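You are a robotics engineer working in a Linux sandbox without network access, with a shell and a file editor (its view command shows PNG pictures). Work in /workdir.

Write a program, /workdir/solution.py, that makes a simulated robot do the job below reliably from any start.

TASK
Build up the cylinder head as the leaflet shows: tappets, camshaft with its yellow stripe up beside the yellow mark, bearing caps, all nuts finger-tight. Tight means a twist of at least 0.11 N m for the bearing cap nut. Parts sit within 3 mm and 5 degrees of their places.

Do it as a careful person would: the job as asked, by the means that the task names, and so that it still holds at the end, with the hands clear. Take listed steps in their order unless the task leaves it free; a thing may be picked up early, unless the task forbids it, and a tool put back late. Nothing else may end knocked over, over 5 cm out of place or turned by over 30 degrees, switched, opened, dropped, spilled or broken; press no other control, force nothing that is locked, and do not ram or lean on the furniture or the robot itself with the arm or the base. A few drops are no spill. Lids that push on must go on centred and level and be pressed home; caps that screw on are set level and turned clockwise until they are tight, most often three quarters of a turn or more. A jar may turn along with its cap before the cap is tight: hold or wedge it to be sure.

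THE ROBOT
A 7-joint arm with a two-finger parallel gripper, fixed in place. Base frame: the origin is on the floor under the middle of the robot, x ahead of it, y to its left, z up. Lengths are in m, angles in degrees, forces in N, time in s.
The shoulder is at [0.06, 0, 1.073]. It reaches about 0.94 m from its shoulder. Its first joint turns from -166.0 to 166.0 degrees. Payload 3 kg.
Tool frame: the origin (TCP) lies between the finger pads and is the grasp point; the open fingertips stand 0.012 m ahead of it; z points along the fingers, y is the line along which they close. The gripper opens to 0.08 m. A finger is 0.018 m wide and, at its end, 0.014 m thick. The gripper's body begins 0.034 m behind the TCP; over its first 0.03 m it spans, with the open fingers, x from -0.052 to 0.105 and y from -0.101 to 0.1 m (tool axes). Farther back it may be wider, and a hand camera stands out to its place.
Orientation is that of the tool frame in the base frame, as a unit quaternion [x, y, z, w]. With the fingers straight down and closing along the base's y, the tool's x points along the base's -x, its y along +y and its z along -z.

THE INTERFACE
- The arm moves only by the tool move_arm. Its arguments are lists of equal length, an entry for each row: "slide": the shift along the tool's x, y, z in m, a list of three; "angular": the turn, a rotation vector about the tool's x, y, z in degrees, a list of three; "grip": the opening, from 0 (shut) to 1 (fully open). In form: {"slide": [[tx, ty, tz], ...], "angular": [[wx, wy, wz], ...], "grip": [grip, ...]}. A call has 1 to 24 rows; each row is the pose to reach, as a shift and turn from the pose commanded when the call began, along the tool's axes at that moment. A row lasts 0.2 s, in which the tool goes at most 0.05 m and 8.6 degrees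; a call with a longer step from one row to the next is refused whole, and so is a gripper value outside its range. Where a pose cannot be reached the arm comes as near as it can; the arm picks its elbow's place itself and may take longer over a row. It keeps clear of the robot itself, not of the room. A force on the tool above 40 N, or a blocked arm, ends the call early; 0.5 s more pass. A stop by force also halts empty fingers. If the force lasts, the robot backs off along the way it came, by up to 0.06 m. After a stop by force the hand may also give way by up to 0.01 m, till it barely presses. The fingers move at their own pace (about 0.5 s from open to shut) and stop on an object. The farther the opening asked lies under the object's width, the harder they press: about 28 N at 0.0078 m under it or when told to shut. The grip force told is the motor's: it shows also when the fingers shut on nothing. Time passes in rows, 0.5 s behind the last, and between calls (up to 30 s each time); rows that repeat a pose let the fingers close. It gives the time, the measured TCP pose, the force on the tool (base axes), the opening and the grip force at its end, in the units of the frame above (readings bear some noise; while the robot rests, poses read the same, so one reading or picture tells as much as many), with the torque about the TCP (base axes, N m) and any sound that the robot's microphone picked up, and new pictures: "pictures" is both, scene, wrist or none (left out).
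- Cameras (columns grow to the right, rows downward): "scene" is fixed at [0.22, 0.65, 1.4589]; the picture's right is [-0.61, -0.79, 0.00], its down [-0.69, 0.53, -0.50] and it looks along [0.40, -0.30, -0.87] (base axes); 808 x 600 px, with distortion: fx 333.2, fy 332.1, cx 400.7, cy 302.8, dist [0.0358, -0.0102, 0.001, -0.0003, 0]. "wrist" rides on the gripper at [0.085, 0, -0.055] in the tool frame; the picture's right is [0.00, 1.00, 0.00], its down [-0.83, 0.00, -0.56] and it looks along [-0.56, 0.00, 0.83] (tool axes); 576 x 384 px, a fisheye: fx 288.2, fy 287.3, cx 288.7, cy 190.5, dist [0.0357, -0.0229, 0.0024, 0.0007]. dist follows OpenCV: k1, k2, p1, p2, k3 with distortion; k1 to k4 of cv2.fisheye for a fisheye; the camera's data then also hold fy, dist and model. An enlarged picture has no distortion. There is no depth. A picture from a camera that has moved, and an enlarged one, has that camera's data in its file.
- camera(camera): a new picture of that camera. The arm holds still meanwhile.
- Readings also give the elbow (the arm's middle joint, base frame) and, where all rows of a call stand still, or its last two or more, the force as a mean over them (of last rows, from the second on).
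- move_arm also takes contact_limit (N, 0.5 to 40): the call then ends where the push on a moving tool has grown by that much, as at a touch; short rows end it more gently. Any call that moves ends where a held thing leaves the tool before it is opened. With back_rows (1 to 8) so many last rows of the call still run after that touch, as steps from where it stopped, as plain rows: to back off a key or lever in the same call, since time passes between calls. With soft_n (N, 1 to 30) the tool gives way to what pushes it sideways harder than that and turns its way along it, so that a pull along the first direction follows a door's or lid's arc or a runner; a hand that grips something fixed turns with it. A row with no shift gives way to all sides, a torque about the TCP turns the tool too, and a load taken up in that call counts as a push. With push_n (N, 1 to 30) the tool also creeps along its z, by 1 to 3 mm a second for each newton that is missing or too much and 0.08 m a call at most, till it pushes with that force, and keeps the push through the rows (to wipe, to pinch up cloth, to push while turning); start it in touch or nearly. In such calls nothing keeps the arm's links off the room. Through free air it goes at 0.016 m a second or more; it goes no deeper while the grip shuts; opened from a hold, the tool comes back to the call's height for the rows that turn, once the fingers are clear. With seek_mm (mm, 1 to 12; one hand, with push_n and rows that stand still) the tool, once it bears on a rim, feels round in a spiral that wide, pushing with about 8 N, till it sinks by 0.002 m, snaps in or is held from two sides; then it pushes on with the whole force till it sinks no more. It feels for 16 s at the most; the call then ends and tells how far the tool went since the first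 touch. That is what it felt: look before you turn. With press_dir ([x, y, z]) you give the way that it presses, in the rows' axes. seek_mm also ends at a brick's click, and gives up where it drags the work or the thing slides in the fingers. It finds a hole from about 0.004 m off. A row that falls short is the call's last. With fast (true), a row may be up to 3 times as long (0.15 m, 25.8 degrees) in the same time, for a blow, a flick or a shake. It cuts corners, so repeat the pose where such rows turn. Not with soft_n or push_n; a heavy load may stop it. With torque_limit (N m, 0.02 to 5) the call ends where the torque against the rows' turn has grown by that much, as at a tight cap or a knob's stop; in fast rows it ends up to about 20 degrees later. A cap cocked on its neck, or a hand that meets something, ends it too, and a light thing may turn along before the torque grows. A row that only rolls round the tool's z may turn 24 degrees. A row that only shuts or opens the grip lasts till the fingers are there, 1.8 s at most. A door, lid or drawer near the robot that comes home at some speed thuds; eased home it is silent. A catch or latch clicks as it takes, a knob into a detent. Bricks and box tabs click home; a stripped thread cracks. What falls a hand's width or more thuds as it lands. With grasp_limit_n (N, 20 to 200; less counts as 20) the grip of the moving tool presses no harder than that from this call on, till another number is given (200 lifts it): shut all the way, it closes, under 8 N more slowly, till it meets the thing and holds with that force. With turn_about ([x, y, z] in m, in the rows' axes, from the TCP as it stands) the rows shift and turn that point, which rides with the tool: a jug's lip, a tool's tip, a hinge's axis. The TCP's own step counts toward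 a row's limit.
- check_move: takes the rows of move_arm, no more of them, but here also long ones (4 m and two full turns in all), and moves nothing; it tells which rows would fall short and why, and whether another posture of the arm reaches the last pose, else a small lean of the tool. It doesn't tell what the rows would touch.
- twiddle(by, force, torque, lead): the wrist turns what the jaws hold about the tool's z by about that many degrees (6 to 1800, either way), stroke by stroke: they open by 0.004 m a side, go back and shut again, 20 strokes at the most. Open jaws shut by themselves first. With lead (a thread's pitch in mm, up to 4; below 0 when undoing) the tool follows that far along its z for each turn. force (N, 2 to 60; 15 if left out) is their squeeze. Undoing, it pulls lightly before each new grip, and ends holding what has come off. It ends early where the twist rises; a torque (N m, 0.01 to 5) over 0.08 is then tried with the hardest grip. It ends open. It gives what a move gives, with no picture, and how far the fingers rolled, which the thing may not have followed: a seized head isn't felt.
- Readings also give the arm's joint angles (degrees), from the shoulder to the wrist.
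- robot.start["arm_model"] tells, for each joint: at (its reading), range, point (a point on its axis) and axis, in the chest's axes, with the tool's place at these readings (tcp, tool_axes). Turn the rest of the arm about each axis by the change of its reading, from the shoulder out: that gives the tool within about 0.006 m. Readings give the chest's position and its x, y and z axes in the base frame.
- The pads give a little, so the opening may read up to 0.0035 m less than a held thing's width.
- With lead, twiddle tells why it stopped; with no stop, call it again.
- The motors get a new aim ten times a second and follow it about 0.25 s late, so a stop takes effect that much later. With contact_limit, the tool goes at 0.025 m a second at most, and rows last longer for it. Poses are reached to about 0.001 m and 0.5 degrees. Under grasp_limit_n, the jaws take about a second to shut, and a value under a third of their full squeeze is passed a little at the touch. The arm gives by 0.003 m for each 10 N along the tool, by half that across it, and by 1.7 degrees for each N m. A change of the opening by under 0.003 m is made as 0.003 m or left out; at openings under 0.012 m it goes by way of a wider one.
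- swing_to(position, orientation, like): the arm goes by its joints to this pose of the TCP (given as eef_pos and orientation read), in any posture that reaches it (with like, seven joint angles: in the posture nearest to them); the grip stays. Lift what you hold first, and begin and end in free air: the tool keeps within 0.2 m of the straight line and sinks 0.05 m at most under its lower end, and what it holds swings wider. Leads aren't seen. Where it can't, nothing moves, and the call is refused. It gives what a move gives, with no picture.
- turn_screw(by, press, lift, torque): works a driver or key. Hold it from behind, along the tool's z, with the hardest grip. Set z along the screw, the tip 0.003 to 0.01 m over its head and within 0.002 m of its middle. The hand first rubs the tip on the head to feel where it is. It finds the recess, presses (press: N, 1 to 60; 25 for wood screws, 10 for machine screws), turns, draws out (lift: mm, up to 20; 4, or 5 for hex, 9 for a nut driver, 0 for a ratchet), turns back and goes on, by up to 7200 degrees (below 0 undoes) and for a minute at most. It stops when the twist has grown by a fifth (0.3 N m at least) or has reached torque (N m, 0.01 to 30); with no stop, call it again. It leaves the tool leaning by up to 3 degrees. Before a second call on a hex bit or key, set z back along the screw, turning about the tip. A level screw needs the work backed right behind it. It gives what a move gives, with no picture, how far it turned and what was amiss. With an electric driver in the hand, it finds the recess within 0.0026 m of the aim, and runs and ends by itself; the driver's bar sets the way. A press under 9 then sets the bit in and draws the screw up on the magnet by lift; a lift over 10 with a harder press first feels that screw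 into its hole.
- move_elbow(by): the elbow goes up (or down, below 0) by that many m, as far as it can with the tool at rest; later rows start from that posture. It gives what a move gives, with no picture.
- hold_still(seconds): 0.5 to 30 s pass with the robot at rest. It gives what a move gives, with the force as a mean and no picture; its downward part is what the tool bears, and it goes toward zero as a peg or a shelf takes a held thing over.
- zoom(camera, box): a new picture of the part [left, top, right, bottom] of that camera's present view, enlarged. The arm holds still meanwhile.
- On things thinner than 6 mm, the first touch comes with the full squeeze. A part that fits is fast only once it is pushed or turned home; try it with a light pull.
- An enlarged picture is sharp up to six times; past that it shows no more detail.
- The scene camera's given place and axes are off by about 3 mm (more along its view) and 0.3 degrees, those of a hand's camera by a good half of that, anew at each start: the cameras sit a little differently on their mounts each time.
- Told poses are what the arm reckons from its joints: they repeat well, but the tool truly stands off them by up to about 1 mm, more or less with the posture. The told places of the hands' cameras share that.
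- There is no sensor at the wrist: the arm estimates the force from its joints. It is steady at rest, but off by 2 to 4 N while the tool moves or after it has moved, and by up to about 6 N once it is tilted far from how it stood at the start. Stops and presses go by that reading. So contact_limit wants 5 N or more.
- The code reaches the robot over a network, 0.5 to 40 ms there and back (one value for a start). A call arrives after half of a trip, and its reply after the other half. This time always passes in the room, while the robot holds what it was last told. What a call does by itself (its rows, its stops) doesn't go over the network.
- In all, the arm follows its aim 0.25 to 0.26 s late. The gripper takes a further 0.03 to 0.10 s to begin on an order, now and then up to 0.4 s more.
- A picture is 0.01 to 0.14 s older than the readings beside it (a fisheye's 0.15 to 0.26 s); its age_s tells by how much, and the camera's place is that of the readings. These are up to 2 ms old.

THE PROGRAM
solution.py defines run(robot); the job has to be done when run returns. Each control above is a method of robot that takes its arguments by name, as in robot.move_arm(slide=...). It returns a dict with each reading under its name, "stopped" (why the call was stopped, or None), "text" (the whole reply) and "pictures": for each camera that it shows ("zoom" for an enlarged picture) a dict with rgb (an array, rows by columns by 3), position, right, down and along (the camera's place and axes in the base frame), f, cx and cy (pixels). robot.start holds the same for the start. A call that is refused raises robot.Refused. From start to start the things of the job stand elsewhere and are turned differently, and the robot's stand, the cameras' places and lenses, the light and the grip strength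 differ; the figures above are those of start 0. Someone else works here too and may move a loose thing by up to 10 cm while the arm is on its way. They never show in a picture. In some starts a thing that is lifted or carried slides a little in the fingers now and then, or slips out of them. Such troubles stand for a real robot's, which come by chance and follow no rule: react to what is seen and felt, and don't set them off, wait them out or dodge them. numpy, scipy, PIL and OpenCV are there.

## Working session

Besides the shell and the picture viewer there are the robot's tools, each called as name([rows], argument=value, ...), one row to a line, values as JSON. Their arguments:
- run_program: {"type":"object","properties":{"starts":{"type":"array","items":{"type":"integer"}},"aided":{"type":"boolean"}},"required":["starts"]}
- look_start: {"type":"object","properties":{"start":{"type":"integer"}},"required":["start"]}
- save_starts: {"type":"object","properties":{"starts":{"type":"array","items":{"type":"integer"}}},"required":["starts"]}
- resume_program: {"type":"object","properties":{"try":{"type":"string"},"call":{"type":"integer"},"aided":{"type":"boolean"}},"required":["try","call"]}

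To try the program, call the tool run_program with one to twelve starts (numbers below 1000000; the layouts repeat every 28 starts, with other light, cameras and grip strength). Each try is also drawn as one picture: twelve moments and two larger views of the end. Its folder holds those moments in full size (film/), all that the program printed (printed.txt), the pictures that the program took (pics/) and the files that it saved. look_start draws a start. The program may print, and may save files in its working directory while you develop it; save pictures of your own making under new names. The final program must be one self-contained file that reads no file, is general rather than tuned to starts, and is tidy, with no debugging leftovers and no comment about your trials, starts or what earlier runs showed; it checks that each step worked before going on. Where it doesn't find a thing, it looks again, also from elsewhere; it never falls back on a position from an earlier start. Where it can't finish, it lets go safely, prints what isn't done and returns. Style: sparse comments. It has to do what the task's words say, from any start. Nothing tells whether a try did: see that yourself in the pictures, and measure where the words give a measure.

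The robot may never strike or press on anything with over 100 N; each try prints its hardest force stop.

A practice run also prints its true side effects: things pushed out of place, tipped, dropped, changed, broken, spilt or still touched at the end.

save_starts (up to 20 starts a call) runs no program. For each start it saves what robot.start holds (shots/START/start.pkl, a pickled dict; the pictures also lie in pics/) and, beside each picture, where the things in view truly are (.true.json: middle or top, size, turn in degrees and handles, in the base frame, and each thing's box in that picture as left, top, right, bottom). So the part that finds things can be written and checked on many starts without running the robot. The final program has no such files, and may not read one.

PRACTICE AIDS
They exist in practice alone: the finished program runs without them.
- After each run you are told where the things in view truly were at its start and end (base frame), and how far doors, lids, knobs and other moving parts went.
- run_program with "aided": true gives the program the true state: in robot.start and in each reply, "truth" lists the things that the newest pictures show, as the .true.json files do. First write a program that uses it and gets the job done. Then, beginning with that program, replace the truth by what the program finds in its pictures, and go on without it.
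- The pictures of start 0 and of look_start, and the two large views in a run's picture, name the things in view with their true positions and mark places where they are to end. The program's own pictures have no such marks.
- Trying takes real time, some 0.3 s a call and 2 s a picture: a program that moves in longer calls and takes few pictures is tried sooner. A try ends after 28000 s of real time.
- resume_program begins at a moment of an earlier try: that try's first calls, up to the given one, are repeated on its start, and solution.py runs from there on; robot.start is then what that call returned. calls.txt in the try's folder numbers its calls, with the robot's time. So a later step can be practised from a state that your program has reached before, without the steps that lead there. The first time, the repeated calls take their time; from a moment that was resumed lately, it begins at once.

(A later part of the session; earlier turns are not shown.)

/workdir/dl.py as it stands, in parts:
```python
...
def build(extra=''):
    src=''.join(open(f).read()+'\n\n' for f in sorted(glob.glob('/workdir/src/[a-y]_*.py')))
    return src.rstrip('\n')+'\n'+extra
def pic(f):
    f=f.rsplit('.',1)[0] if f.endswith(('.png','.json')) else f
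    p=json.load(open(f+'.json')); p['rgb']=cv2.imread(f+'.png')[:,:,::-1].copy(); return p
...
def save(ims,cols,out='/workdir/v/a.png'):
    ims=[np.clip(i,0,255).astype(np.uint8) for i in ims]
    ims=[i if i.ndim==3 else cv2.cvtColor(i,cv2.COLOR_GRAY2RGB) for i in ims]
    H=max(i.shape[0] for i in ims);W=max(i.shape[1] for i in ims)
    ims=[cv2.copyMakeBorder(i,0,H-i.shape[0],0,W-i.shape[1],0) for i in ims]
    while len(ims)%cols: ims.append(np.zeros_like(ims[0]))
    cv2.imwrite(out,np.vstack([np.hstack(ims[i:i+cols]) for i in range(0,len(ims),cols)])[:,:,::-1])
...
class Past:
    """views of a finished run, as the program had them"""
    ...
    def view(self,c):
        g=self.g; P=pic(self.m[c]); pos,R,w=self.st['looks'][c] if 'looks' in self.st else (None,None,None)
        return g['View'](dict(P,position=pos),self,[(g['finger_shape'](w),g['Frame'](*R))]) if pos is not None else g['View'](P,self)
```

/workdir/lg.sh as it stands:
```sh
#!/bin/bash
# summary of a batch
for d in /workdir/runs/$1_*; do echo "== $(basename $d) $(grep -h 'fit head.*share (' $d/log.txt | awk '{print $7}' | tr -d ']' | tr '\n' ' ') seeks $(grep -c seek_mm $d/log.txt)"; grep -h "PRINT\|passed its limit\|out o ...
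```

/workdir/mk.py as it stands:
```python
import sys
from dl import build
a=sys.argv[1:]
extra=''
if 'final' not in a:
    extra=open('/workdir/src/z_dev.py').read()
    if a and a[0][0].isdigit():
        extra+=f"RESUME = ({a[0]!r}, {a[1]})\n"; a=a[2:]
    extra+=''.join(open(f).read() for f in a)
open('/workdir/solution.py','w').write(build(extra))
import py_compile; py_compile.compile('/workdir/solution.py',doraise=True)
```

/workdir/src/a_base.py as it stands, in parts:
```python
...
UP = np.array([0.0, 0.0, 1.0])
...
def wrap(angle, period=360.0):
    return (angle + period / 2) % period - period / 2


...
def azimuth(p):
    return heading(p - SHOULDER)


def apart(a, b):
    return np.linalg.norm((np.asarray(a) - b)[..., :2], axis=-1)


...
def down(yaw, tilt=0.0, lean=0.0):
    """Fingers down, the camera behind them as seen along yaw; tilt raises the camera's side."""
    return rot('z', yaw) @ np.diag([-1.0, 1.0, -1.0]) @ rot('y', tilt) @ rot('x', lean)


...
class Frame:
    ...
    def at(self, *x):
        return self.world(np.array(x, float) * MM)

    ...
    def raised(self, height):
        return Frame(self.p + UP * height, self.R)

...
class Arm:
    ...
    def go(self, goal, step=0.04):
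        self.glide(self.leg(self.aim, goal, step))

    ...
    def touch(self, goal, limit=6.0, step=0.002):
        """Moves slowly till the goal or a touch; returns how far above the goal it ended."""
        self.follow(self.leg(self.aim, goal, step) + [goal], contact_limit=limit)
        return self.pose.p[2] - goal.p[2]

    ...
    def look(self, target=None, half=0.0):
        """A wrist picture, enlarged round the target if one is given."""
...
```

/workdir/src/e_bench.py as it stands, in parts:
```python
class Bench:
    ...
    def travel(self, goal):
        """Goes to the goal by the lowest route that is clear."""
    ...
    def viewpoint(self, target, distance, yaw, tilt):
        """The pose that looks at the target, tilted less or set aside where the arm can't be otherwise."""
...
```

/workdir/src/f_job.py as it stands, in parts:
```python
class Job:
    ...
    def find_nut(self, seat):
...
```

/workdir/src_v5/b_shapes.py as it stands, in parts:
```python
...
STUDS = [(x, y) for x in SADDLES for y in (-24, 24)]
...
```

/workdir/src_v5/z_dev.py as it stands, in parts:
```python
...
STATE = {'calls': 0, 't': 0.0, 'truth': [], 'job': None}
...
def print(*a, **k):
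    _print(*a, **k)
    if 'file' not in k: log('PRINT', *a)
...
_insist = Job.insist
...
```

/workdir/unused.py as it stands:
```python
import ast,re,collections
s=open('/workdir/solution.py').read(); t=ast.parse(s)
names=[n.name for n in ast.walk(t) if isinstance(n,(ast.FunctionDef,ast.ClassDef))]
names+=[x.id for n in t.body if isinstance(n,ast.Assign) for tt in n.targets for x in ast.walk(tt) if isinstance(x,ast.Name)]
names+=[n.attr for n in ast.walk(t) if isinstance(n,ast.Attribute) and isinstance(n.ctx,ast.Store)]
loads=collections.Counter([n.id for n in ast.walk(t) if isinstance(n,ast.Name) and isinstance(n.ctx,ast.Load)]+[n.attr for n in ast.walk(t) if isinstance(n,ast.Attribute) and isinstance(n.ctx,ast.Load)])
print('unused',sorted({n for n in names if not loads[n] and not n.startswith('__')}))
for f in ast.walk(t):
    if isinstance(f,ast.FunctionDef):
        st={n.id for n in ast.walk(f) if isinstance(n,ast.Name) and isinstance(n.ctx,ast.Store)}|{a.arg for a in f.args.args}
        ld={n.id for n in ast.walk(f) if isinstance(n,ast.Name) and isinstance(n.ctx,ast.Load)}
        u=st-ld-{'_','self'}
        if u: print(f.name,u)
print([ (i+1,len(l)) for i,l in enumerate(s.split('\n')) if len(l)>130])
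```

run_program(starts=[112,113,114,115,116,117,118,119,120,121])

```text
start 112: the program ran to its end; ended at 1404 s after 853 calls; force stops 0; side effects: none; picture: runs/054_start112/film.png
truly, at the start (base frame, m): large silver tappet middle [0.213, 0.701, 0.757], turned -28.0 degrees; small black tappet middle [0.277, 0.666, 0.757], turned -28.0 degrees; large silver tappet middle [0.309, 0.726, 0.757], turned -28.0 degrees; small black tappet middle [0.246, 0.76, 0.757], turned -28.0 degrees; large silver tappet middle [0.278, 0.82, 0.757], turned -28.0 degrees; small black tappet middle [0.341, 0.786, 0.757], turned -28.0 degrees; camshaft middle [0.39, 0.424, 0.769], turned -55.0 degrees; bearing cap middle [0.747, 0.356, 0.754], turned -31.0 degrees; bearing cap middle [0.792, 0.327, 0.754], turned -36.0 degrees; bearing cap middle [0.838, 0.298, 0.754], turned -32.0 degrees; bearing cap nut middle [0.704, 0.289, 0.749], turned -33.0 degrees; bearing cap nut middle [0.677, 0.247, 0.749], turned -24.0 degrees; bearing cap nut middle [0.749, 0.26, 0.749], turned -16.0 degrees; bearing cap nut middle [0.722, 0.218, 0.749], turned -7.0 degrees; bearing cap nut middle [0.795, 0.231, 0.749], turned 1.0 degrees; bearing cap nut middle [0.767, 0.189, 0.749], turned 10.0 degrees
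truly, at the end (base frame, m): large silver tappet middle [0.426, 0.609, 0.82], turned -83.0 degrees; small black tappet middle [0.468, 0.568, 0.82], turned -72.0 degrees; large silver tappet middle [0.497, 0.538, 0.82], turned -91.0 degrees; small black tappet middle [0.538, 0.497, 0.82], turned -62.0 degrees; large silver tappet middle [0.568, 0.467, 0.82], turned 115.0 degrees; camshaft middle [0.507, 0.529, 0.848], turned -45.0 degrees; bearing cap middle [0.518, 0.518, 0.858], turned -45.0 degrees; bearing cap middle [0.447, 0.589, 0.858], turned -45.0 degrees; bearing cap middle [0.588, 0.447, 0.858], turned -45.0 degrees; bearing cap nut middle [0.571, 0.43, 0.874], turned -26.0 degrees; bearing cap nut middle [0.464, 0.605, 0.874], turned 35.0 degrees; bearing cap nut middle [0.605, 0.464, 0.874], turned -25.0 degrees; bearing cap nut middle [0.43, 0.571, 0.874], turned 32.0 degrees; bearing cap nut middle [0.535, 0.535, 0.874], turned 33.0 degrees; bearing cap nut middle [0.501, 0.501, 0.874], turned 34.0 degrees; camshaft rest middle [0.398, 0.411, 0.754], turned -55.0 degrees
large tappet 3: a large tappet slipped out of the fingers
large tappet 3: a large tappet slipped out of the fingers
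bearing cap 2: a bearing cap slipped out of the fingers
real 1541 cpu 47 loose 0 fitted 16

start 113: the program ran to its end; ended at 1187 s after 698 calls; force stops 0; side effects: none; picture: runs/054_start113/film.png
truly, at the start (base frame, m): large silver tappet middle [0.198, 0.621, 0.757], turned -45.0 degrees; small black tappet middle [0.249, 0.57, 0.757], turned -45.0 degrees; large silver tappet middle [0.297, 0.619, 0.757], turned -45.0 degrees; small black tappet middle [0.246, 0.669, 0.757], turned -45.0 degrees; large silver tappet middle [0.294, 0.718, 0.757], turned -45.0 degrees; small black tappet middle [0.345, 0.667, 0.757], turned -45.0 degrees; camshaft middle [0.382, 0.366, 0.769], turned -37.0 degrees; bearing cap middle [0.722, 0.413, 0.754], turned -39.0 degrees; bearing cap middle [0.762, 0.377, 0.754], turned -44.0 degrees; bearing cap middle [0.803, 0.342, 0.754], turned -40.0 degrees; bearing cap nut middle [0.669, 0.353, 0.749], turned -41.0 degrees; bearing cap nut middle [0.636, 0.316, 0.749], turned -32.0 degrees; bearing cap nut middle [0.71, 0.317, 0.749], turned -24.0 degrees; bearing cap nut middle [0.676, 0.28, 0.749], turned -15.0 degrees; bearing cap nut middle [0.75, 0.282, 0.749], turned -7.0 degrees; bearing cap nut middle [0.717, 0.244, 0.749], turned 2.0 degrees
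truly, at the end (base frame, m): large silver tappet middle [0.391, 0.573, 0.82], turned -78.0 degrees; small black tappet middle [0.503, 0.462, 0.82], turned 60.0 degrees; large silver tappet middle [0.533, 0.432, 0.82], turned 101.0 degrees; small black tappet middle [0.432, 0.532, 0.82], turned -69.0 degrees; large silver tappet middle [0.462, 0.503, 0.82], turned -80.0 degrees; small black tappet middle [0.573, 0.391, 0.82], turned 121.0 degrees; camshaft middle [0.471, 0.493, 0.848], turned -45.0 degrees; bearing cap middle [0.482, 0.483, 0.858], turned -45.0 degrees; bearing cap middle [0.412, 0.553, 0.858], turned -45.0 degrees; bearing cap middle [0.553, 0.412, 0.858], turned -45.0 degrees; bearing cap nut middle [0.57, 0.429, 0.874], turned -30.0 degrees; bearing cap nut middle [0.536, 0.395, 0.874], turned -30.0 degrees; bearing cap nut middle [0.429, 0.57, 0.874], turned -29.0 degrees; bearing cap nut middle [0.395, 0.536, 0.874], turned -91.0 degrees; bearing cap nut middle [0.499, 0.499, 0.874], turned 31.0 degrees; bearing cap nut middle [0.465, 0.465, 0.874], turned 30.0 degrees
real 1385 cpu 42 loose 0 fitted 16

start 114: the program ran to its end; ended at 1174 s after 708 calls; force stops 0; side effects: none; picture: runs/054_start114/film.png
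truly, at the start (base frame, m): large silver tappet middle [0.669, 0.407, 0.757], turned -108.0 degrees; small black tappet middle [0.646, 0.338, 0.757], turned -108.0 degrees; large silver tappet middle [0.71, 0.317, 0.757], turned -108.0 degrees; small black tappet middle [0.733, 0.385, 0.757], turned -108.0 degrees; large silver tappet middle [0.798, 0.364, 0.757], turned -108.0 degrees; small black tappet middle [0.775, 0.295, 0.757], turned -108.0 degrees; camshaft middle [0.55, 0.048, 0.769], turned -92.0 degrees; bearing cap middle [0.705, -0.287, 0.754], turned -68.0 degrees; bearing cap middle [0.723, -0.338, 0.754], turned -73.0 degrees; bearing cap middle [0.741, -0.388, 0.754], turned -69.0 degrees; bearing cap nut middle [0.63, -0.314, 0.749], turned -70.0 degrees; bearing cap nut middle [0.583, -0.33, 0.749], turned -61.0 degrees; bearing cap nut middle [0.648, -0.364, 0.749], turned -53.0 degrees; bearing cap nut middle [0.601, -0.381, 0.749], turned -44.0 degrees; bearing cap nut middle [0.666, -0.415, 0.749], turned -36.0 degrees; bearing cap nut middle [0.619, -0.432, 0.749], turned -27.0 degrees
truly, at the end (base frame, m): large silver tappet middle [0.732, 0.029, 0.82], turned -139.0 degrees; small black tappet middle [0.732, 0.071, 0.82], turned -134.0 degrees; large silver tappet middle [0.732, 0.129, 0.82], turned -139.0 degrees; small black tappet middle [0.732, -0.029, 0.82], turned -138.0 degrees; large silver tappet middle [0.732, -0.071, 0.82], turned -142.0 degrees; small black tappet middle [0.732, -0.129, 0.82], turned -131.0 degrees; camshaft middle [0.732, 0.015, 0.848], turned -90.0 degrees; bearing cap middle [0.732, 0.0, 0.858], turned -90.0 degrees; bearing cap middle [0.732, 0.1, 0.858], turned -90.0 degrees; bearing cap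 middle [0.732, -0.1, 0.858], turned -90.0 degrees; bearing cap nut middle [0.708, 0.0, 0.874], turned -73.0 degrees; bearing cap nut middle [0.756, 0.0, 0.874], turned -72.0 degrees; bearing cap nut middle [0.756, -0.1, 0.874], turned -11.0 degrees; bearing cap nut middle [0.756, 0.1, 0.874], turned -12.0 degrees; bearing cap nut middle [0.708, -0.1, 0.874], turned -11.0 degrees; bearing cap nut middle [0.708, 0.1, 0.874], turned -13.0 degrees
small tappet 1: a small tappet slipped out of the fingers
real 1340 cpu 40 loose 0 fitted 16

start 115: the program ran to its end; ended at 1218 s after 705 calls; force stops 0; side effects: none; picture: runs/054_start115/film.png
truly, at the start (base frame, m): large silver tappet middle [0.06, 0.682, 0.757], turned -8.0 degrees; small black tappet middle [0.131, 0.672, 0.757], turned -8.0 degrees; large silver tappet middle [0.141, 0.74, 0.757], turned -8.0 degrees; small black tappet middle [0.07, 0.75, 0.757], turned -8.0 degrees; large silver tappet middle [0.079, 0.817, 0.757], turned -8.0 degrees; small black tappet middle [0.15, 0.807, 0.757], turned -8.0 degrees; camshaft middle [0.206, 0.323, 0.769], turned -45.0 degrees; bearing cap middle [0.541, 0.382, 0.754], turned -56.0 degrees; bearing cap middle [0.569, 0.336, 0.754], turned -61.0 degrees; bearing cap middle [0.597, 0.29, 0.754], turned -57.0 degrees; bearing cap nut middle [0.473, 0.34, 0.749], turned -58.0 degrees; bearing cap nut middle [0.43, 0.314, 0.749], turned -49.0 degrees; bearing cap nut middle [0.501, 0.294, 0.749], turned -41.0 degrees; bearing cap nut middle [0.458, 0.268, 0.749], turned -32.0 degrees; bearing cap nut middle [0.529, 0.248, 0.749], turned -24.0 degrees; bearing cap nut middle [0.487, 0.222, 0.749], turned -15.0 degrees
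truly, at the end (base frame, m): large silver tappet middle [0.214, 0.609, 0.82], turned -93.0 degrees; large silver tappet middle [0.285, 0.538, 0.82], turned 35.0 degrees; small black tappet middle [0.255, 0.568, 0.82], turned -55.0 degrees; large silver tappet middle [0.356, 0.467, 0.82], turned -50.0 degrees; small black tappet middle [0.326, 0.497, 0.82], turned -46.0 degrees; camshaft middle [0.295, 0.528, 0.848], turned -45.0 degrees; bearing cap middle [0.377, 0.447, 0.858], turned -45.0 degrees; bearing cap middle [0.306, 0.518, 0.858], turned -45.0 degrees; bearing cap middle [0.235, 0.589, 0.858], turned -46.0 degrees; bearing cap nut middle [0.359, 0.43, 0.874], turned -82.0 degrees; bearing cap nut middle [0.393, 0.464, 0.874], turned -21.0 degrees; bearing cap nut middle [0.252, 0.605, 0.874], turned -21.0 degrees; bearing cap nut middle [0.218, 0.571, 0.874], turned -83.0 degrees; bearing cap nut middle [0.322, 0.535, 0.874], turned -23.0 degrees; bearing cap nut middle [0.289, 0.501, 0.874], turned 38.0 degrees; tappet tray middle [0.105, 0.745, 0.746], turned -8.0 degrees
real 1363 cpu 41 loose 0 fitted 16

start 116: the program ran to its end; ended at 1197 s after 710 calls; force stops 0; side effects: none; picture: runs/054_start116/film.png
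truly, at the start (base frame, m): large silver tappet middle [0.17, 0.677, 0.757], turned -15.0 degrees; small black tappet middle [0.24, 0.658, 0.757], turned -15.0 degrees; large silver tappet middle [0.258, 0.723, 0.757], turned -15.0 degrees; small black tappet middle [0.188, 0.742, 0.757], turned -15.0 degrees; large silver tappet middle [0.206, 0.808, 0.757], turned -15.0 degrees; small black tappet middle [0.276, 0.789, 0.757], turned -15.0 degrees; camshaft middle [0.3, 0.317, 0.769], turned -49.0 degrees; bearing cap middle [0.702, 0.263, 0.754], turned -52.0 degrees; bearing cap middle [0.733, 0.219, 0.754], turned -57.0 degrees; bearing cap middle [0.765, 0.176, 0.754], turned -53.0 degrees; bearing cap nut middle [0.637, 0.216, 0.749], turned -54.0 degrees; bearing cap nut middle [0.596, 0.187, 0.749], turned -45.0 degrees; bearing cap nut middle [0.669, 0.173, 0.749], turned -37.0 degrees; bearing cap nut middle [0.628, 0.143, 0.749], turned -28.0 degrees; bearing cap nut middle [0.7, 0.129, 0.749], turned -20.0 degrees; bearing cap nut middle [0.66, 0.1, 0.749], turned -11.0 degrees
truly, at the end (base frame, m): large silver tappet middle [0.356, 0.538, 0.82], turned -82.0 degrees; small black tappet middle [0.397, 0.497, 0.82], turned -40.0 degrees; large silver tappet middle [0.426, 0.468, 0.82], turned -10.0 degrees; large silver tappet middle [0.497, 0.397, 0.82], turned -65.0 degrees; camshaft middle [0.436, 0.457, 0.848], turned -45.0 degrees; bearing cap middle [0.447, 0.447, 0.858], turned -45.0 degrees; bearing cap middle [0.376, 0.517, 0.858], turned -45.0 degrees; bearing cap middle [0.518, 0.376, 0.858], turned -45.0 degrees; bearing cap nut middle [0.501, 0.359, 0.874], turned -27.0 degrees; bearing cap nut middle [0.393, 0.535, 0.874],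 turned -85.0 degrees; bearing cap nut middle [0.359, 0.501, 0.874], turned -28.0 degrees; bearing cap nut middle [0.464, 0.464, 0.874], turned 34.0 degrees; bearing cap nut middle [0.535, 0.393, 0.874], turned -25.0 degrees; bearing cap nut middle [0.43, 0.43, 0.874], turned 34.0 degrees; camshaft rest middle [0.311, 0.305, 0.754], turned -49.0 degrees; cylinder head leaflet middle [0.696, 0.626, 0.873], turned -38.0 degrees
real 1400 cpu 42 loose 0 fitted 16

start 117: the program ran to its end; ended at 1139 s after 647 calls; force stops 0; side effects: none; picture: runs/054_start117/film.png
truly, at the start (base frame, m): large silver tappet middle [0.469, 0.499, 0.757], turned -101.0 degrees; small black tappet middle [0.456, 0.429, 0.757], turned -101.0 degrees; large silver tappet middle [0.522, 0.416, 0.757], turned -101.0 degrees; small black tappet middle [0.536, 0.486, 0.757], turned -101.0 degrees; large silver tappet middle [0.603, 0.473, 0.757], turned -101.0 degrees; small black tappet middle [0.589, 0.403, 0.757], turned -101.0 degrees; camshaft middle [0.454, 0.101, 0.769], turned -85.0 degrees; bearing cap middle [0.735, -0.129, 0.754], turned -74.0 degrees; bearing cap middle [0.748, -0.181, 0.754], turned -79.0 degrees; bearing cap middle [0.76, -0.233, 0.754], turned -75.0 degrees; bearing cap nut middle [0.657, -0.148, 0.749], turned -76.0 degrees; bearing cap nut middle [0.609, -0.16, 0.749], turned -67.0 degrees; bearing cap nut middle [0.67, -0.2, 0.749], turned -59.0 degrees; bearing cap nut middle [0.622, -0.212, 0.749], turned -50.0 degrees; bearing cap nut middle [0.683, -0.253, 0.749], turned -42.0 degrees; bearing cap nut middle [0.634, -0.265, 0.749], turned -33.0 degrees
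truly, at the end (base frame, m): large silver tappet middle [0.632, 0.129, 0.82], turned -151.0 degrees; small black tappet middle [0.632, 0.171, 0.82], turned -143.0 degrees; small black tappet middle [0.632, -0.029, 0.82], turned -151.0 degrees; large silver tappet middle [0.632, 0.029, 0.82], turned -138.0 degrees; small black tappet middle [0.632, 0.071, 0.82], turned -140.0 degrees; camshaft middle [0.632, 0.116, 0.848], turned -90.0 degrees; bearing cap middle [0.631, 0.001, 0.858], turned -90.0 degrees; bearing cap middle [0.632, 0.101, 0.858], turned -90.0 degrees; bearing cap middle [0.632, 0.2, 0.858], turned -90.0 degrees; bearing cap nut middle [0.656, 0.1, 0.874], turned -73.0 degrees; bearing cap nut middle [0.608, 0.2, 0.874], turned -74.0 degrees; bearing cap nut middle [0.608, 0.0, 0.874], turned -74.0 degrees; bearing cap nut middle [0.656, 0.2, 0.874], turned -13.0 degrees; bearing cap nut middle [0.656, 0.0, 0.874], turned -13.0 degrees; bearing cap nut middle [0.608, 0.1, 0.874], turned -15.0 degrees; cylinder head leaflet middle [0.852, 0.175, 0.873], turned -76.0 degrees
real 1331 cpu 40 loose 0 fitted 16

start 118: the program ran to its end; ended at 1188 s after 722 calls; force stops 0; side effects: none; picture: runs/054_start118/film.png
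truly, at the start (base frame, m): large silver tappet middle [0.224, 0.563, 0.757], turned -43.0 degrees; small black tappet middle [0.276, 0.514, 0.757], turned -43.0 degrees; large silver tappet middle [0.323, 0.563, 0.757], turned -43.0 degrees; small black tappet middle [0.27, 0.613, 0.757], turned -43.0 degrees; large silver tappet middle [0.317, 0.662, 0.757], turned -43.0 degrees; small black tappet middle [0.369, 0.613, 0.757], turned -43.0 degrees; camshaft middle [0.332, 0.27, 0.769], turned -53.0 degrees; bearing cap middle [0.707, 0.252, 0.754], turned -63.0 degrees; bearing cap middle [0.73, 0.203, 0.754], turned -68.0 degrees; bearing cap middle [0.753, 0.154, 0.754], turned -64.0 degrees; bearing cap nut middle [0.635, 0.219, 0.749], turned -65.0 degrees; bearing cap nut middle [0.59, 0.198, 0.749], turned -56.0 degrees; bearing cap nut middle [0.658, 0.17, 0.749], turned -48.0 degrees; bearing cap nut middle [0.612, 0.149, 0.749], turned -39.0 degrees; bearing cap nut middle [0.68, 0.121, 0.749], turned -31.0 degrees; bearing cap nut middle [0.635, 0.1, 0.749], turned -22.0 degrees
truly, at the end (base frame, m): large silver tappet middle [0.356, 0.467, 0.82], turned -78.0 degrees; large silver tappet middle [0.497, 0.326, 0.82], turned -69.0 degrees; small black tappet middle [0.397, 0.426, 0.82], turned -68.0 degrees; large silver tappet middle [0.426, 0.397, 0.82], turned -79.0 degrees; small black tappet middle [0.468, 0.356, 0.82], turned -49.0 degrees; camshaft middle [0.436, 0.387, 0.848], turned -45.0 degrees; bearing cap middle [0.517, 0.306, 0.858], turned -45.0 degrees; bearing cap middle [0.447, 0.377, 0.858], turned -45.0 degrees; bearing cap middle [0.376, 0.447, 0.858], turned -45.0 degrees; bearing cap nut middle [0.501, 0.288, 0.874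], turned -88.0 degrees; bearing cap nut middle [0.535, 0.322, 0.874], turned -88.0 degrees; bearing cap nut middle [0.359, 0.43, 0.874], turned -87.0 degrees; bearing cap nut middle [0.393, 0.464, 0.874], turned -28.0 degrees; bearing cap nut middle [0.464, 0.393, 0.874], turned 33.0 degrees; bearing cap nut middle [0.43, 0.359, 0.874], turned 32.0 degrees; tappet tray middle [0.296, 0.588, 0.746], turned -43.0 degrees
real 1372 cpu 43 loose 0 fitted 16

start 119: the program ran to its end; ended at 1134 s after 679 calls; force stops 0; side effects: none; picture: runs/054_start119/film.png
truly, at the start (base frame, m): large silver tappet middle [0.214, 0.724, 0.757], turned -73.0 degrees; small black tappet middle [0.235, 0.656, 0.757], turned -73.0 degrees; large silver tappet middle [0.3, 0.675, 0.757], turned -73.0 degrees; small black tappet middle [0.279, 0.744, 0.757], turned -73.0 degrees; large silver tappet middle [0.345, 0.763, 0.757], turned -73.0 degrees; small black tappet middle [0.365, 0.694, 0.757], turned -73.0 degrees; camshaft middle [0.443, 0.385, 0.769], turned -40.0 degrees; bearing cap middle [0.75, 0.29, 0.754], turned -49.0 degrees; bearing cap middle [0.784, 0.248, 0.754], turned -54.0 degrees; bearing cap middle [0.818, 0.206, 0.754], turned -50.0 degrees; bearing cap nut middle [0.688, 0.24, 0.749], turned -51.0 degrees; bearing cap nut middle [0.649, 0.208, 0.749], turned -42.0 degrees; bearing cap nut middle [0.722, 0.198, 0.749], turned -34.0 degrees; bearing cap nut middle [0.683, 0.166, 0.749], turned -25.0 degrees; bearing cap nut middle [0.756, 0.156, 0.749], turned -17.0 degrees; bearing cap nut middle [0.717, 0.124, 0.749], turned -8.0 degrees
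truly, at the end (base frame, m): large silver tappet middle [0.568, 0.538, 0.82], turned -108.0 degrees; small black tappet middle [0.538, 0.568, 0.82], turned -109.0 degrees; large silver tappet middle [0.497, 0.609, 0.82], turned -100.0 degrees; small black tappet middle [0.609, 0.497, 0.82], turned -98.0 degrees; large silver tappet middle [0.638, 0.468, 0.82], turned -104.0 degrees; camshaft middle [0.577, 0.528, 0.848], turned -45.0 degrees; bearing cap middle [0.588, 0.518, 0.858], turned -45.0 degrees; bearing cap middle [0.517, 0.588, 0.858], turned -45.0 degrees; bearing cap middle [0.659, 0.447, 0.858], turned -45.0 degrees; bearing cap nut middle [0.642, 0.43, 0.874], turned -25.0 degrees; bearing cap nut middle [0.535, 0.605, 0.874], turned 36.0 degrees; bearing cap nut middle [0.501, 0.571, 0.874], turned -24.0 degrees; bearing cap nut middle [0.605, 0.535, 0.874], turned 36.0 degrees; bearing cap nut middle [0.676, 0.464, 0.874], turned 36.0 degrees; bearing cap nut middle [0.571, 0.501, 0.874], turned 36.0 degrees; cylinder head leaflet middle [0.758, 0.774, 0.873], turned -53.0 degrees
real 1375 cpu 39 loose 0 fitted 16

start 120: the program ran to its end; ended at 1196 s after 718 calls; force stops 0; side effects: none; picture: runs/054_start120/film.png
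truly, at the start (base frame, m): large silver tappet middle [0.005, 0.714, 0.757], turned -50.0 degrees; small black tappet middle [0.052, 0.659, 0.757], turned -50.0 degrees; large silver tappet middle [0.104, 0.703, 0.757], turned -50.0 degrees; small black tappet middle [0.057, 0.758, 0.757], turned -50.0 degrees; large silver tappet middle [0.109, 0.802, 0.757], turned -50.0 degrees; small black tappet middle [0.155, 0.747, 0.757], turned -50.0 degrees; camshaft middle [0.224, 0.307, 0.769], turned -39.0 degrees; bearing cap middle [0.581, 0.376, 0.754], turned -44.0 degrees; bearing cap middle [0.618, 0.337, 0.754], turned -49.0 degrees; bearing cap middle [0.656, 0.298, 0.754], turned -45.0 degrees; bearing cap nut middle [0.523, 0.321, 0.749], turned -46.0 degrees; bearing cap nut middle [0.487, 0.286, 0.749], turned -37.0 degrees; bearing cap nut middle [0.561, 0.282, 0.749], turned -29.0 degrees; bearing cap nut middle [0.524, 0.247, 0.749], turned -20.0 degrees; bearing cap nut middle [0.598, 0.243, 0.749], turned -12.0 degrees; bearing cap nut middle [0.562, 0.208, 0.749], turned -3.0 degrees
truly, at the end (base frame, m): large silver tappet middle [0.321, 0.503, 0.82], turned -95.0 degrees; small black tappet middle [0.361, 0.462, 0.82], turned -78.0 degrees; large silver tappet middle [0.25, 0.574, 0.82], turned -95.0 degrees; large silver tappet middle [0.391, 0.432, 0.82], turned -97.0 degrees; small black tappet middle [0.291, 0.533, 0.82], turned -85.0 degrees; camshaft middle [0.329, 0.494, 0.848], turned -45.0 degrees; bearing cap middle [0.341, 0.483, 0.858], turned -45.0 degrees; bearing cap middle [0.27, 0.553, 0.858], turned -45.0 degrees; bearing cap middle [0.411, 0.412, 0.858], turned -45.0 degrees; bearing cap nut middle [0.429, 0.429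, 0.874], turned -88.0 degrees; bearing cap nut middle [0.395, 0.395, 0.874], turned -28.0 degrees; bearing cap nut middle [0.287, 0.57, 0.874], turned -29.0 degrees; bearing cap nut middle [0.253, 0.536, 0.874], turned 31.0 degrees; bearing cap nut middle [0.358, 0.499, 0.874], turned -28.0 degrees; bearing cap nut middle [0.324, 0.465, 0.874], turned 31.0 degrees; cylinder head leaflet middle [0.494, 0.806, 0.873], turned -47.0 degrees
real 1356 cpu 42 loose 0 fitted 16

start 121: the program ran to its end; ended at 1232 s after 732 calls; force stops 0; side effects: none; picture: runs/054_start121/film.png
truly, at the start (base frame, m): large silver tappet middle [0.131, 0.651, 0.757], turned -36.0 degrees; small black tappet middle [0.189, 0.609, 0.757], turned -36.0 degrees; large silver tappet middle [0.229, 0.664, 0.757], turned -36.0 degrees; small black tappet middle [0.171, 0.706, 0.757], turned -36.0 degrees; large silver tappet middle [0.211, 0.761, 0.757], turned -36.0 degrees; small black tappet middle [0.269, 0.719, 0.757], turned -36.0 degrees; camshaft middle [0.379, 0.392, 0.769], turned -35.0 degrees; bearing cap middle [0.691, 0.309, 0.754], turned -52.0 degrees; bearing cap middle [0.723, 0.266, 0.754], turned -57.0 degrees; bearing cap middle [0.755, 0.222, 0.754], turned -53.0 degrees; bearing cap nut middle [0.627, 0.261, 0.749], turned -54.0 degrees; bearing cap nut middle [0.586, 0.232, 0.749], turned -45.0 degrees; bearing cap nut middle [0.659, 0.218, 0.749], turned -37.0 degrees; bearing cap nut middle [0.618, 0.188, 0.749], turned -28.0 degrees; bearing cap nut middle [0.691, 0.175, 0.749], turned -20.0 degrees; bearing cap nut middle [0.651, 0.145, 0.749], turned -11.0 degrees
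truly, at the end (base frame, m): large silver tappet middle [0.391, 0.644, 0.82], turned -80.0 degrees; small black tappet middle [0.432, 0.603, 0.82], turned -72.0 degrees; large silver tappet middle [0.462, 0.574, 0.82], turned -101.0 degrees; small black tappet middle [0.503, 0.533, 0.82], turned -69.0 degrees; large silver tappet middle [0.533, 0.503, 0.82], turned -82.0 degrees; camshaft middle [0.471, 0.564, 0.848], turned -45.0 degrees; bearing cap middle [0.411, 0.624, 0.858], turned -45.0 degrees; bearing cap middle [0.482, 0.553, 0.858], turned -45.0 degrees; bearing cap middle [0.553, 0.483, 0.858], turned -45.0 degrees; bearing cap nut middle [0.395, 0.607, 0.874], turned -23.0 degrees; bearing cap nut middle [0.499, 0.57, 0.874], turned -83.0 degrees; bearing cap nut middle [0.57, 0.499, 0.874], turned -25.0 degrees; bearing cap nut middle [0.536, 0.465, 0.874], turned -83.0 degrees; bearing cap nut middle [0.429, 0.641, 0.874], turned -23.0 degrees; bearing cap nut middle [0.465, 0.536, 0.874], turned 36.0 degrees; cylinder head leaflet middle [0.609, 0.838, 0.873], turned -36.0 degrees
bearing cap 1: a bearing cap slipped out of the fingers
bearing cap 2: a bearing cap slipped out of the fingers
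real 1444 cpu 50 loose 0 fitted 16
```

```bash
cd /workdir && ./lg.sh 054; for d in runs/054_*; do echo "$d lays $(awk '/STEP 6/{f=1} /STEP 7/{f=0} f' $d/log.txt | grep -c "contact_limit': 8") turned: $(grep TURNED $d/log.txt | awk '{printf "%s ", $NF}')"; done; ls runs | tail -3
```

```text
== 054_start112 823.5 824.7  seeks 8
[80 168s] PRINT large tappet 3: a large tappet slipped out of the fingers
[115 224s] PRINT large tappet 3: a large tappet slipped out of the fingers
[269 482s] PRINT bearing cap 2: a bearing cap slipped out of the fingers
== 054_start113 824.2 824.3  seeks 5
== 054_start114 822.9 824.2  seeks 5
[91 173s] PRINT small tappet 1: a small tappet slipped out of the fingers
== 054_start115 823.5 824.2  seeks 8
== 054_start116 823.2 824.2  seeks 8
== 054_start117 823.2 824.6  seeks 7
== 054_start118 822.7 823.8  seeks 5
== 054_start119 823.8 824.4  seeks 6
== 054_start120 823.4 824.1  seeks 7
== 054_start121 822.9 824.4  seeks 3
[142 253s] PRINT bearing cap 1: a bearing cap slipped out of the fingers
[165 295s] PRINT bearing cap 2: a bearing cap slipped out of the fingers
runs/054_start112 lays 1 turned: 1.3 11.4 1.3 10.4 1.7 9.9 8.5 0.2 11.0 0.0 9.0 0.2 0.0 0.0 0.0 0.1 
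runs/054_start113 lays 1 turned: 5.0 14.7 6.5 13.2 6.5 14.8 9.5 0.1 10.1 0.2 9.2 0.3 0.3 0.1 0.0 0.1 
runs/054_start114 lays 1 turned: 3.0 11.2 1.8 10.7 2.0 11.2 9.6 0.5 9.5 0.3 9.4 0.1 0.0 0.0 0.2 0.0 
runs/054_start115 lays 1 turned: 1.1 8.1 2.1 6.1 1.8 5.8 8.7 0.0 10.4 0.1 8.7 0.0 0.2 0.0 0.0 0.1 
runs/054_start116 lays 1 turned: 1.3 10.2 2.4 9.9 6.1 10.2 9.3 0.1 10.2 0.1 6.3 0.3 0.1 0.1 0.3 0.0 
runs/054_start117 lays 1 turned: 5.0 12.1 4.9 11.8 12.7 13.3 9.1 1.0 9.8 1.0 0.9 0.0 0.2 0.1 
runs/054_start118 lays 1 turned: 3.5 11.0 11.3 11.1 2.7 12.1 9.4 0.3 0.7 0.4 10.0 0.2 0.0 0.1 0.1 0.3 
runs/054_start119 lays 1 turned: 0.8 9.6 0.7 8.0 1.0 8.7 8.9 0.2 8.7 0.4 9.3 0.1 0.1 0.0 0.1 0.1 
runs/054_start120 lays 1 turned: 4.9 12.6 4.0 12.8 4.0 12.1 9.4 0.2 9.5 0.0 8.6 0.0 0.2 0.6 0.0 0.6 
runs/054_start121 lays 1 turned: 0.1 8.0 0.4 7.5 0.5 9.5 8.9 0.2 8.8 0.2 8.5 0.1 0.1 0.0 0.1 0.1 
054_start119
054_start120
054_start121
```

View /workdir/runs/054_start112/film.png

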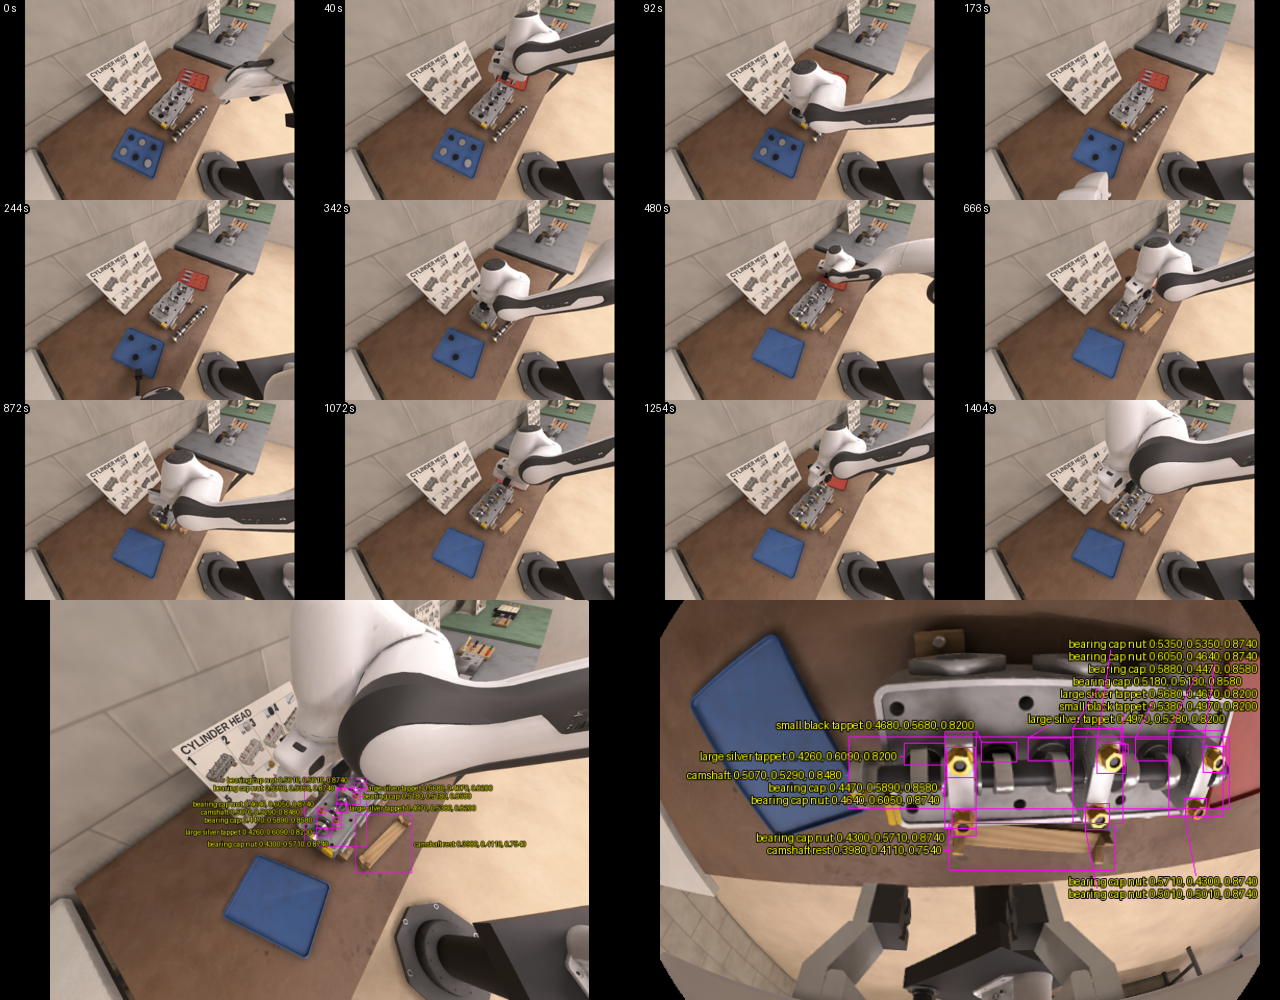

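```bash
cd /workdir && ls runs/054_start112/ runs/054_start112/film | head -60; cat > t34.py <<'EOF'
from dl import *
exec(build())
ims=[]
for r in sorted(glob.glob(f'/workdir/runs/{sys.argv[1]}_*')):
    P=Past(globals(),os.path.basename(r))
    seat=Frame(P.head.at(0,0,24),P.head.R)
    F=[(c,p,R) for c,k,p,R,*_ in P.st['fits'] if k=='camshaft']
    c=F[-1][0]; v=P.view(c)
    im=cv2.resize(pic(P.m[c])['rgb'],(256,256),interpolation=cv2.INTER_AREA); cv2.putText(im,r[-4:],(5,22),0,0.7,(0,255,0),2); ims.append(im)
save(ims,5)
EOF
python3 t34.py 054
```

```text
runs/054_start112/:
calls.txt
ckpt_177.pkl
ckpt_190.pkl
ckpt_204.pkl
ckpt_229.pkl
ckpt_250.pkl
ckpt_263.pkl
ckpt_297.pkl
ckpt_322.pkl
ckpt_33.pkl
ckpt_396.pkl
ckpt_47.pkl
ckpt_471.pkl
ckpt_545.pkl
ckpt_61.pkl
ckpt_611.pkl
ckpt_686.pkl
ckpt_760.pkl
film
film.png
log.txt
pics
printed.txt
solution.py
state.pkl

runs/054_start112/film:
00_0s.png
01_40s.png
02_92s.png
03_173s.png
04_244s.png
05_342s.png
06_480s.png
07_666s.png
08_872s.png
09_1072s.png
10_1254s.png
11_1404s.png
```

View /workdir/v/a.png

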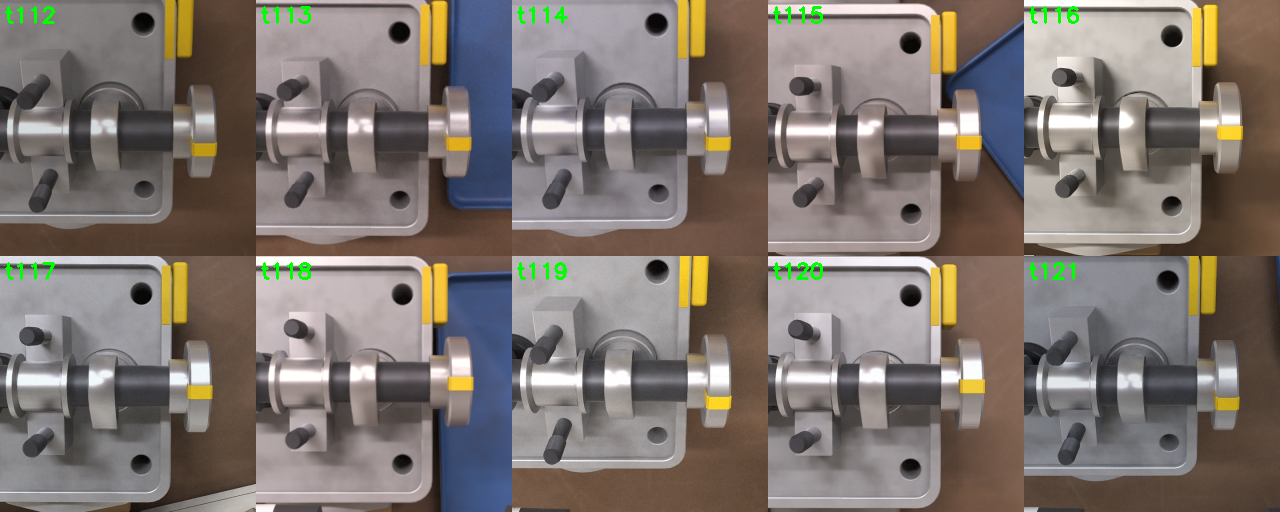

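```bash
cd /workdir && python3 - <<'EOF'
import cv2
im=cv2.imread('runs/054_start112/film.png'); print(im.shape)
cv2.imwrite('v/a.png',cv2.resize(im[660:880,780:1060],None,fx=3,fy=3,interpolation=cv2.INTER_CUBIC))
EOF
cat x3.py | head -60; tail -5 runs/054_start112/calls.txt
```

```text
(1000, 1280, 3)

_wd = Job.withdraw
def _w(self):
    arm, bench = self.arm, self.bench
    def yaw_of(seat):
        arm.look(seat.p, 0.02)
        t = min([x for x in STATE['truth'] if 'nut' in x['name']], key=lambda x: apart(x['centre'], seat.p))
        f = self.sight(NUT, seat, np.arange(-2, 3, 1.0))
        return t['yaw'], f
    for i, (x, y) in enumerate(itertools.product(SADDLES, (-24, 24))):
        seat = self.seat(x, y, 49.5); facing = azimuth(seat.p)
        arm.opening = 0.023
        top = Frame(seat.p + UP * 0.0108, down(facing + 100))
        bench.travel(top.raised(0.035))
        t0, f = yaw_of(seat)
        yaw = facing + 100 + wrap(f.yaw - facing - 100, 60)
        tool = lambda a: Frame(top.p, down(yaw - a))
        arm.go(tool(0).raised(0.012)); arm.touch(tool(0))
        if i < 3:
            arm.grip(0); out = []
            for a in (0, 2, 4, 6, 8, 10, 13, 16, 20):
                arm.follow([tool(a)] * 3); r = arm.robot.hold_still(seconds=1)
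                out.append(f"{a}:{r['moment'][2]:+.2f}/{r['width']*1e3:.1f}")
            print(' '.join(out))
            arm.grip(0.023)
        else:
            r = arm.robot.twiddle(by=60, force=30, torque=[0.11, 0.15, 0.2][i - 3], lead=1.25); arm.reply = r; arm.aim = arm.pose
            print(r['stopped'], '|', [l for l in r['text'].split('\n') if not l.startswith(('time', 'eef', 'ori', 'wrist', 'width', 'grip', 'joint', 'elbow', 'chest'))])
        arm.go(top.raised(0.035))
        t1, g = yaw_of(seat)
        print('nut', i, 'true yaw', t0, t1, 'seen', round(wrap(g.yaw - f.yaw, 60), 1))
    _wd(self)
Job.withdraw = _w
849 1400.5 s move_arm
850 1401.8 s move_arm
851 1401.8 s zoom
852 1403.4 s move_arm
853 1404.3 s move_arm
```

View /workdir/v/a.png

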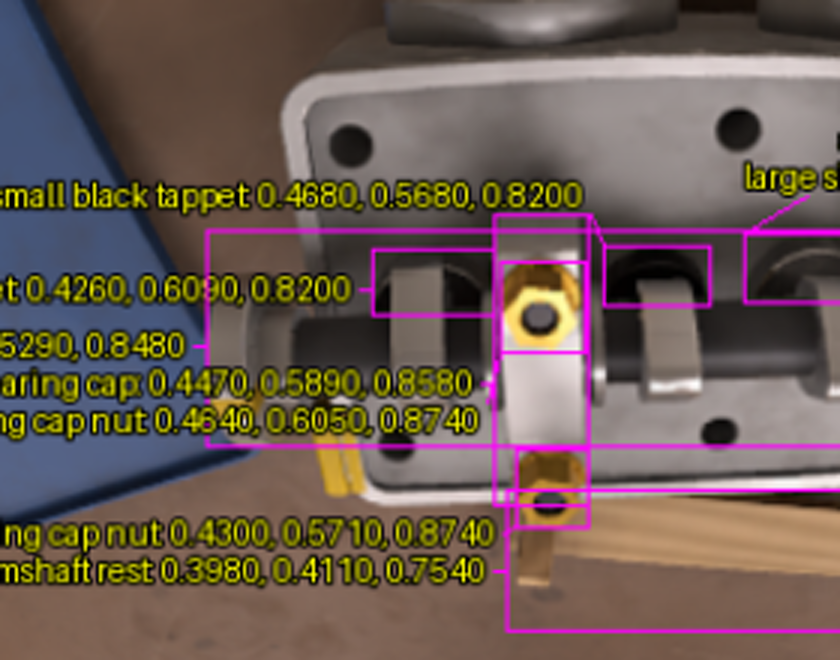

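```bash
cd /workdir && cat > audit.py <<'EOF'

Job.insist = lambda self, name, *a: _insist(self, name, *a) if name.startswith('finding') else None
_wd = Job.withdraw
def _w(self):
    arm, bench = self.arm, self.bench
    def true(name, p):
        return min([x for x in STATE['truth'] if x['name'] == name], key=lambda x: apart(x['centre'], p))
    for i, stud in enumerate(STUDS):
        seat = self.seat(*stud, 49.5); facing = azimuth(seat.p)
        f = self.find_nut(seat); t0 = true('bearing cap nut', seat.p)
        yaw = facing + 100 + wrap(f.yaw - facing - 100, 60)
        top = Frame(seat.p + UP * 0.0108, down(yaw))
        arm.go(top.raised(0.012)); arm.touch(top)
        r = arm.robot.twiddle(by=60, force=30, torque=0.13, lead=1.25); arm.reply = r; arm.aim = arm.pose
        arm.go(top.raised(0.035))
        g = self.find_nut(seat); t1 = true('bearing cap nut', seat.p)
        print('nut', i, 'true yaw', t0['yaw'], t1['yaw'], 'tilt', t1['tilt'], 'seen', round(wrap(g.yaw - f.yaw, 60), 1), str(r['stopped'])[:110])
    bench.travel(bench.viewpoint(bench.head.p, 0.3, azimuth(bench.head.p), 30)); arm.look()
    print([(x['name'][:9], x['tilt']) for x in STATE['truth'] if 'nut' not in x['name']])
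    _wd(self)
Job.withdraw = _w
EOF
python3 mk.py 054_start112 853 audit.py
```

```text
(no output)
```

resume_program(try="054_start112", call=853, aided=true)

```text
start 112: the program ran to its end; ended at 1523 s after 53 calls; force stops 0; side effects: none; picture: runs/055_start112/film.png
truly, at the start (base frame, m): large silver tappet middle [0.213, 0.701, 0.757], turned -28.0 degrees; small black tappet middle [0.277, 0.666, 0.757], turned -28.0 degrees; large silver tappet middle [0.309, 0.726, 0.757], turned -28.0 degrees; small black tappet middle [0.246, 0.76, 0.757], turned -28.0 degrees; large silver tappet middle [0.278, 0.82, 0.757], turned -28.0 degrees; small black tappet middle [0.341, 0.786, 0.757], turned -28.0 degrees; camshaft middle [0.39, 0.424, 0.769], turned -55.0 degrees; bearing cap middle [0.747, 0.356, 0.754], turned -31.0 degrees; bearing cap middle [0.792, 0.327, 0.754], turned -36.0 degrees; bearing cap middle [0.838, 0.298, 0.754], turned -32.0 degrees; bearing cap nut middle [0.704, 0.289, 0.749], turned -33.0 degrees; bearing cap nut middle [0.677, 0.247, 0.749], turned -24.0 degrees; bearing cap nut middle [0.749, 0.26, 0.749], turned -16.0 degrees; bearing cap nut middle [0.722, 0.218, 0.749], turned -7.0 degrees; bearing cap nut middle [0.795, 0.231, 0.749], turned 1.0 degrees; bearing cap nut middle [0.767, 0.189, 0.749], turned 10.0 degrees
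truly, at the end (base frame, m): large silver tappet middle [0.426, 0.609, 0.82], turned -83.0 degrees; small black tappet middle [0.468, 0.568, 0.82], turned -72.0 degrees; large silver tappet middle [0.497, 0.538, 0.82], turned -91.0 degrees; small black tappet middle [0.538, 0.497, 0.82], turned -62.0 degrees; large silver tappet middle [0.568, 0.467, 0.82], turned 115.0 degrees; camshaft middle [0.507, 0.529, 0.848], turned -45.0 degrees; bearing cap middle [0.518, 0.518, 0.858], turned -45.0 degrees; bearing cap middle [0.447, 0.589, 0.858], turned -45.0 degrees; bearing cap middle [0.588, 0.447, 0.858], turned -45.0 degrees; bearing cap nut middle [0.571, 0.43, 0.874], turned -26.0 degrees; bearing cap nut middle [0.464, 0.605, 0.874], turned 35.0 degrees; bearing cap nut middle [0.605, 0.464, 0.874], turned -25.0 degrees; bearing cap nut middle [0.43, 0.571, 0.874], turned 32.0 degrees; bearing cap nut middle [0.535, 0.535, 0.874], turned 34.0 degrees; bearing cap nut middle [0.501, 0.501, 0.874], turned 34.0 degrees; camshaft rest middle [0.398, 0.411, 0.754], turned -55.0 degrees
nut 0 true yaw 34.0 34.0 tilt 0 seen -0.2 the twist at the wrist rose to the torque asked for
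nut 1 true yaw 33.0 34.0 tilt 0 seen 0.3 the twist at the wrist rose to the torque asked for
nut 2 true yaw 32.0 32.0 tilt 0 seen -0.4 the twist at the wrist rose to the torque asked for
nut 3 true yaw 35.0 35.0 tilt 0 seen -0.2 the twist at the wrist rose to the torque asked for
nut 4 true yaw -26.0 -26.0 tilt 0 seen 0.1 the twist at the wrist rose to the torque asked for
nut 5 true yaw -25.0 -25.0 tilt 0 seen -0.0 the twist at the wrist rose to the torque asked for
[('large sil', 0), ('small bla', 0), ('large sil', 0), ('small bla', 0), ('large sil', 0), ('small bla', 0), ('camshaft', 1), ('bearing c', 0), ('bearing c', 0), ('bearing c', 0)]
real 110 cpu 4 loose 0 fitted 16
```

```bash
cd /workdir && rm -rf src_v6 && cp -r src src_v6 && python3 mk.py final && python3 unused.py && cp solution.py final_v6.py && wc -l solution.py && grep -n "#\|print(\|open(\|import " solution.py
```

```text
unused []
[]
1513 solution.py
2:import contextlib
3:import functools
4:import itertools
6:import cv2
7:import numpy as np
8:from scipy.ndimage import gaussian_filter1d
9:from scipy.spatial.transform import Rotation
231:        # Sag and drift are taken into the aim, so that the next move ends where it should.
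290:        # The camera's place is taken from the tool's, so that what is seen agrees with how the arm moves.
371:BENCH = 0.74  # usual bench height: only aims the first look
1183:        # Of the part's equal poses, the one that faces the way of the tool.
1311:        # It balances on a lobe. If the nose lies sideways it is held deeper, or just rolled in the head by the bare shaft.
1466:                print(f'{name}: {mishap}')
1508:            print(f'Stopped: {trouble}. Not done: {", ".join(step[0] for step in steps)}.')
```

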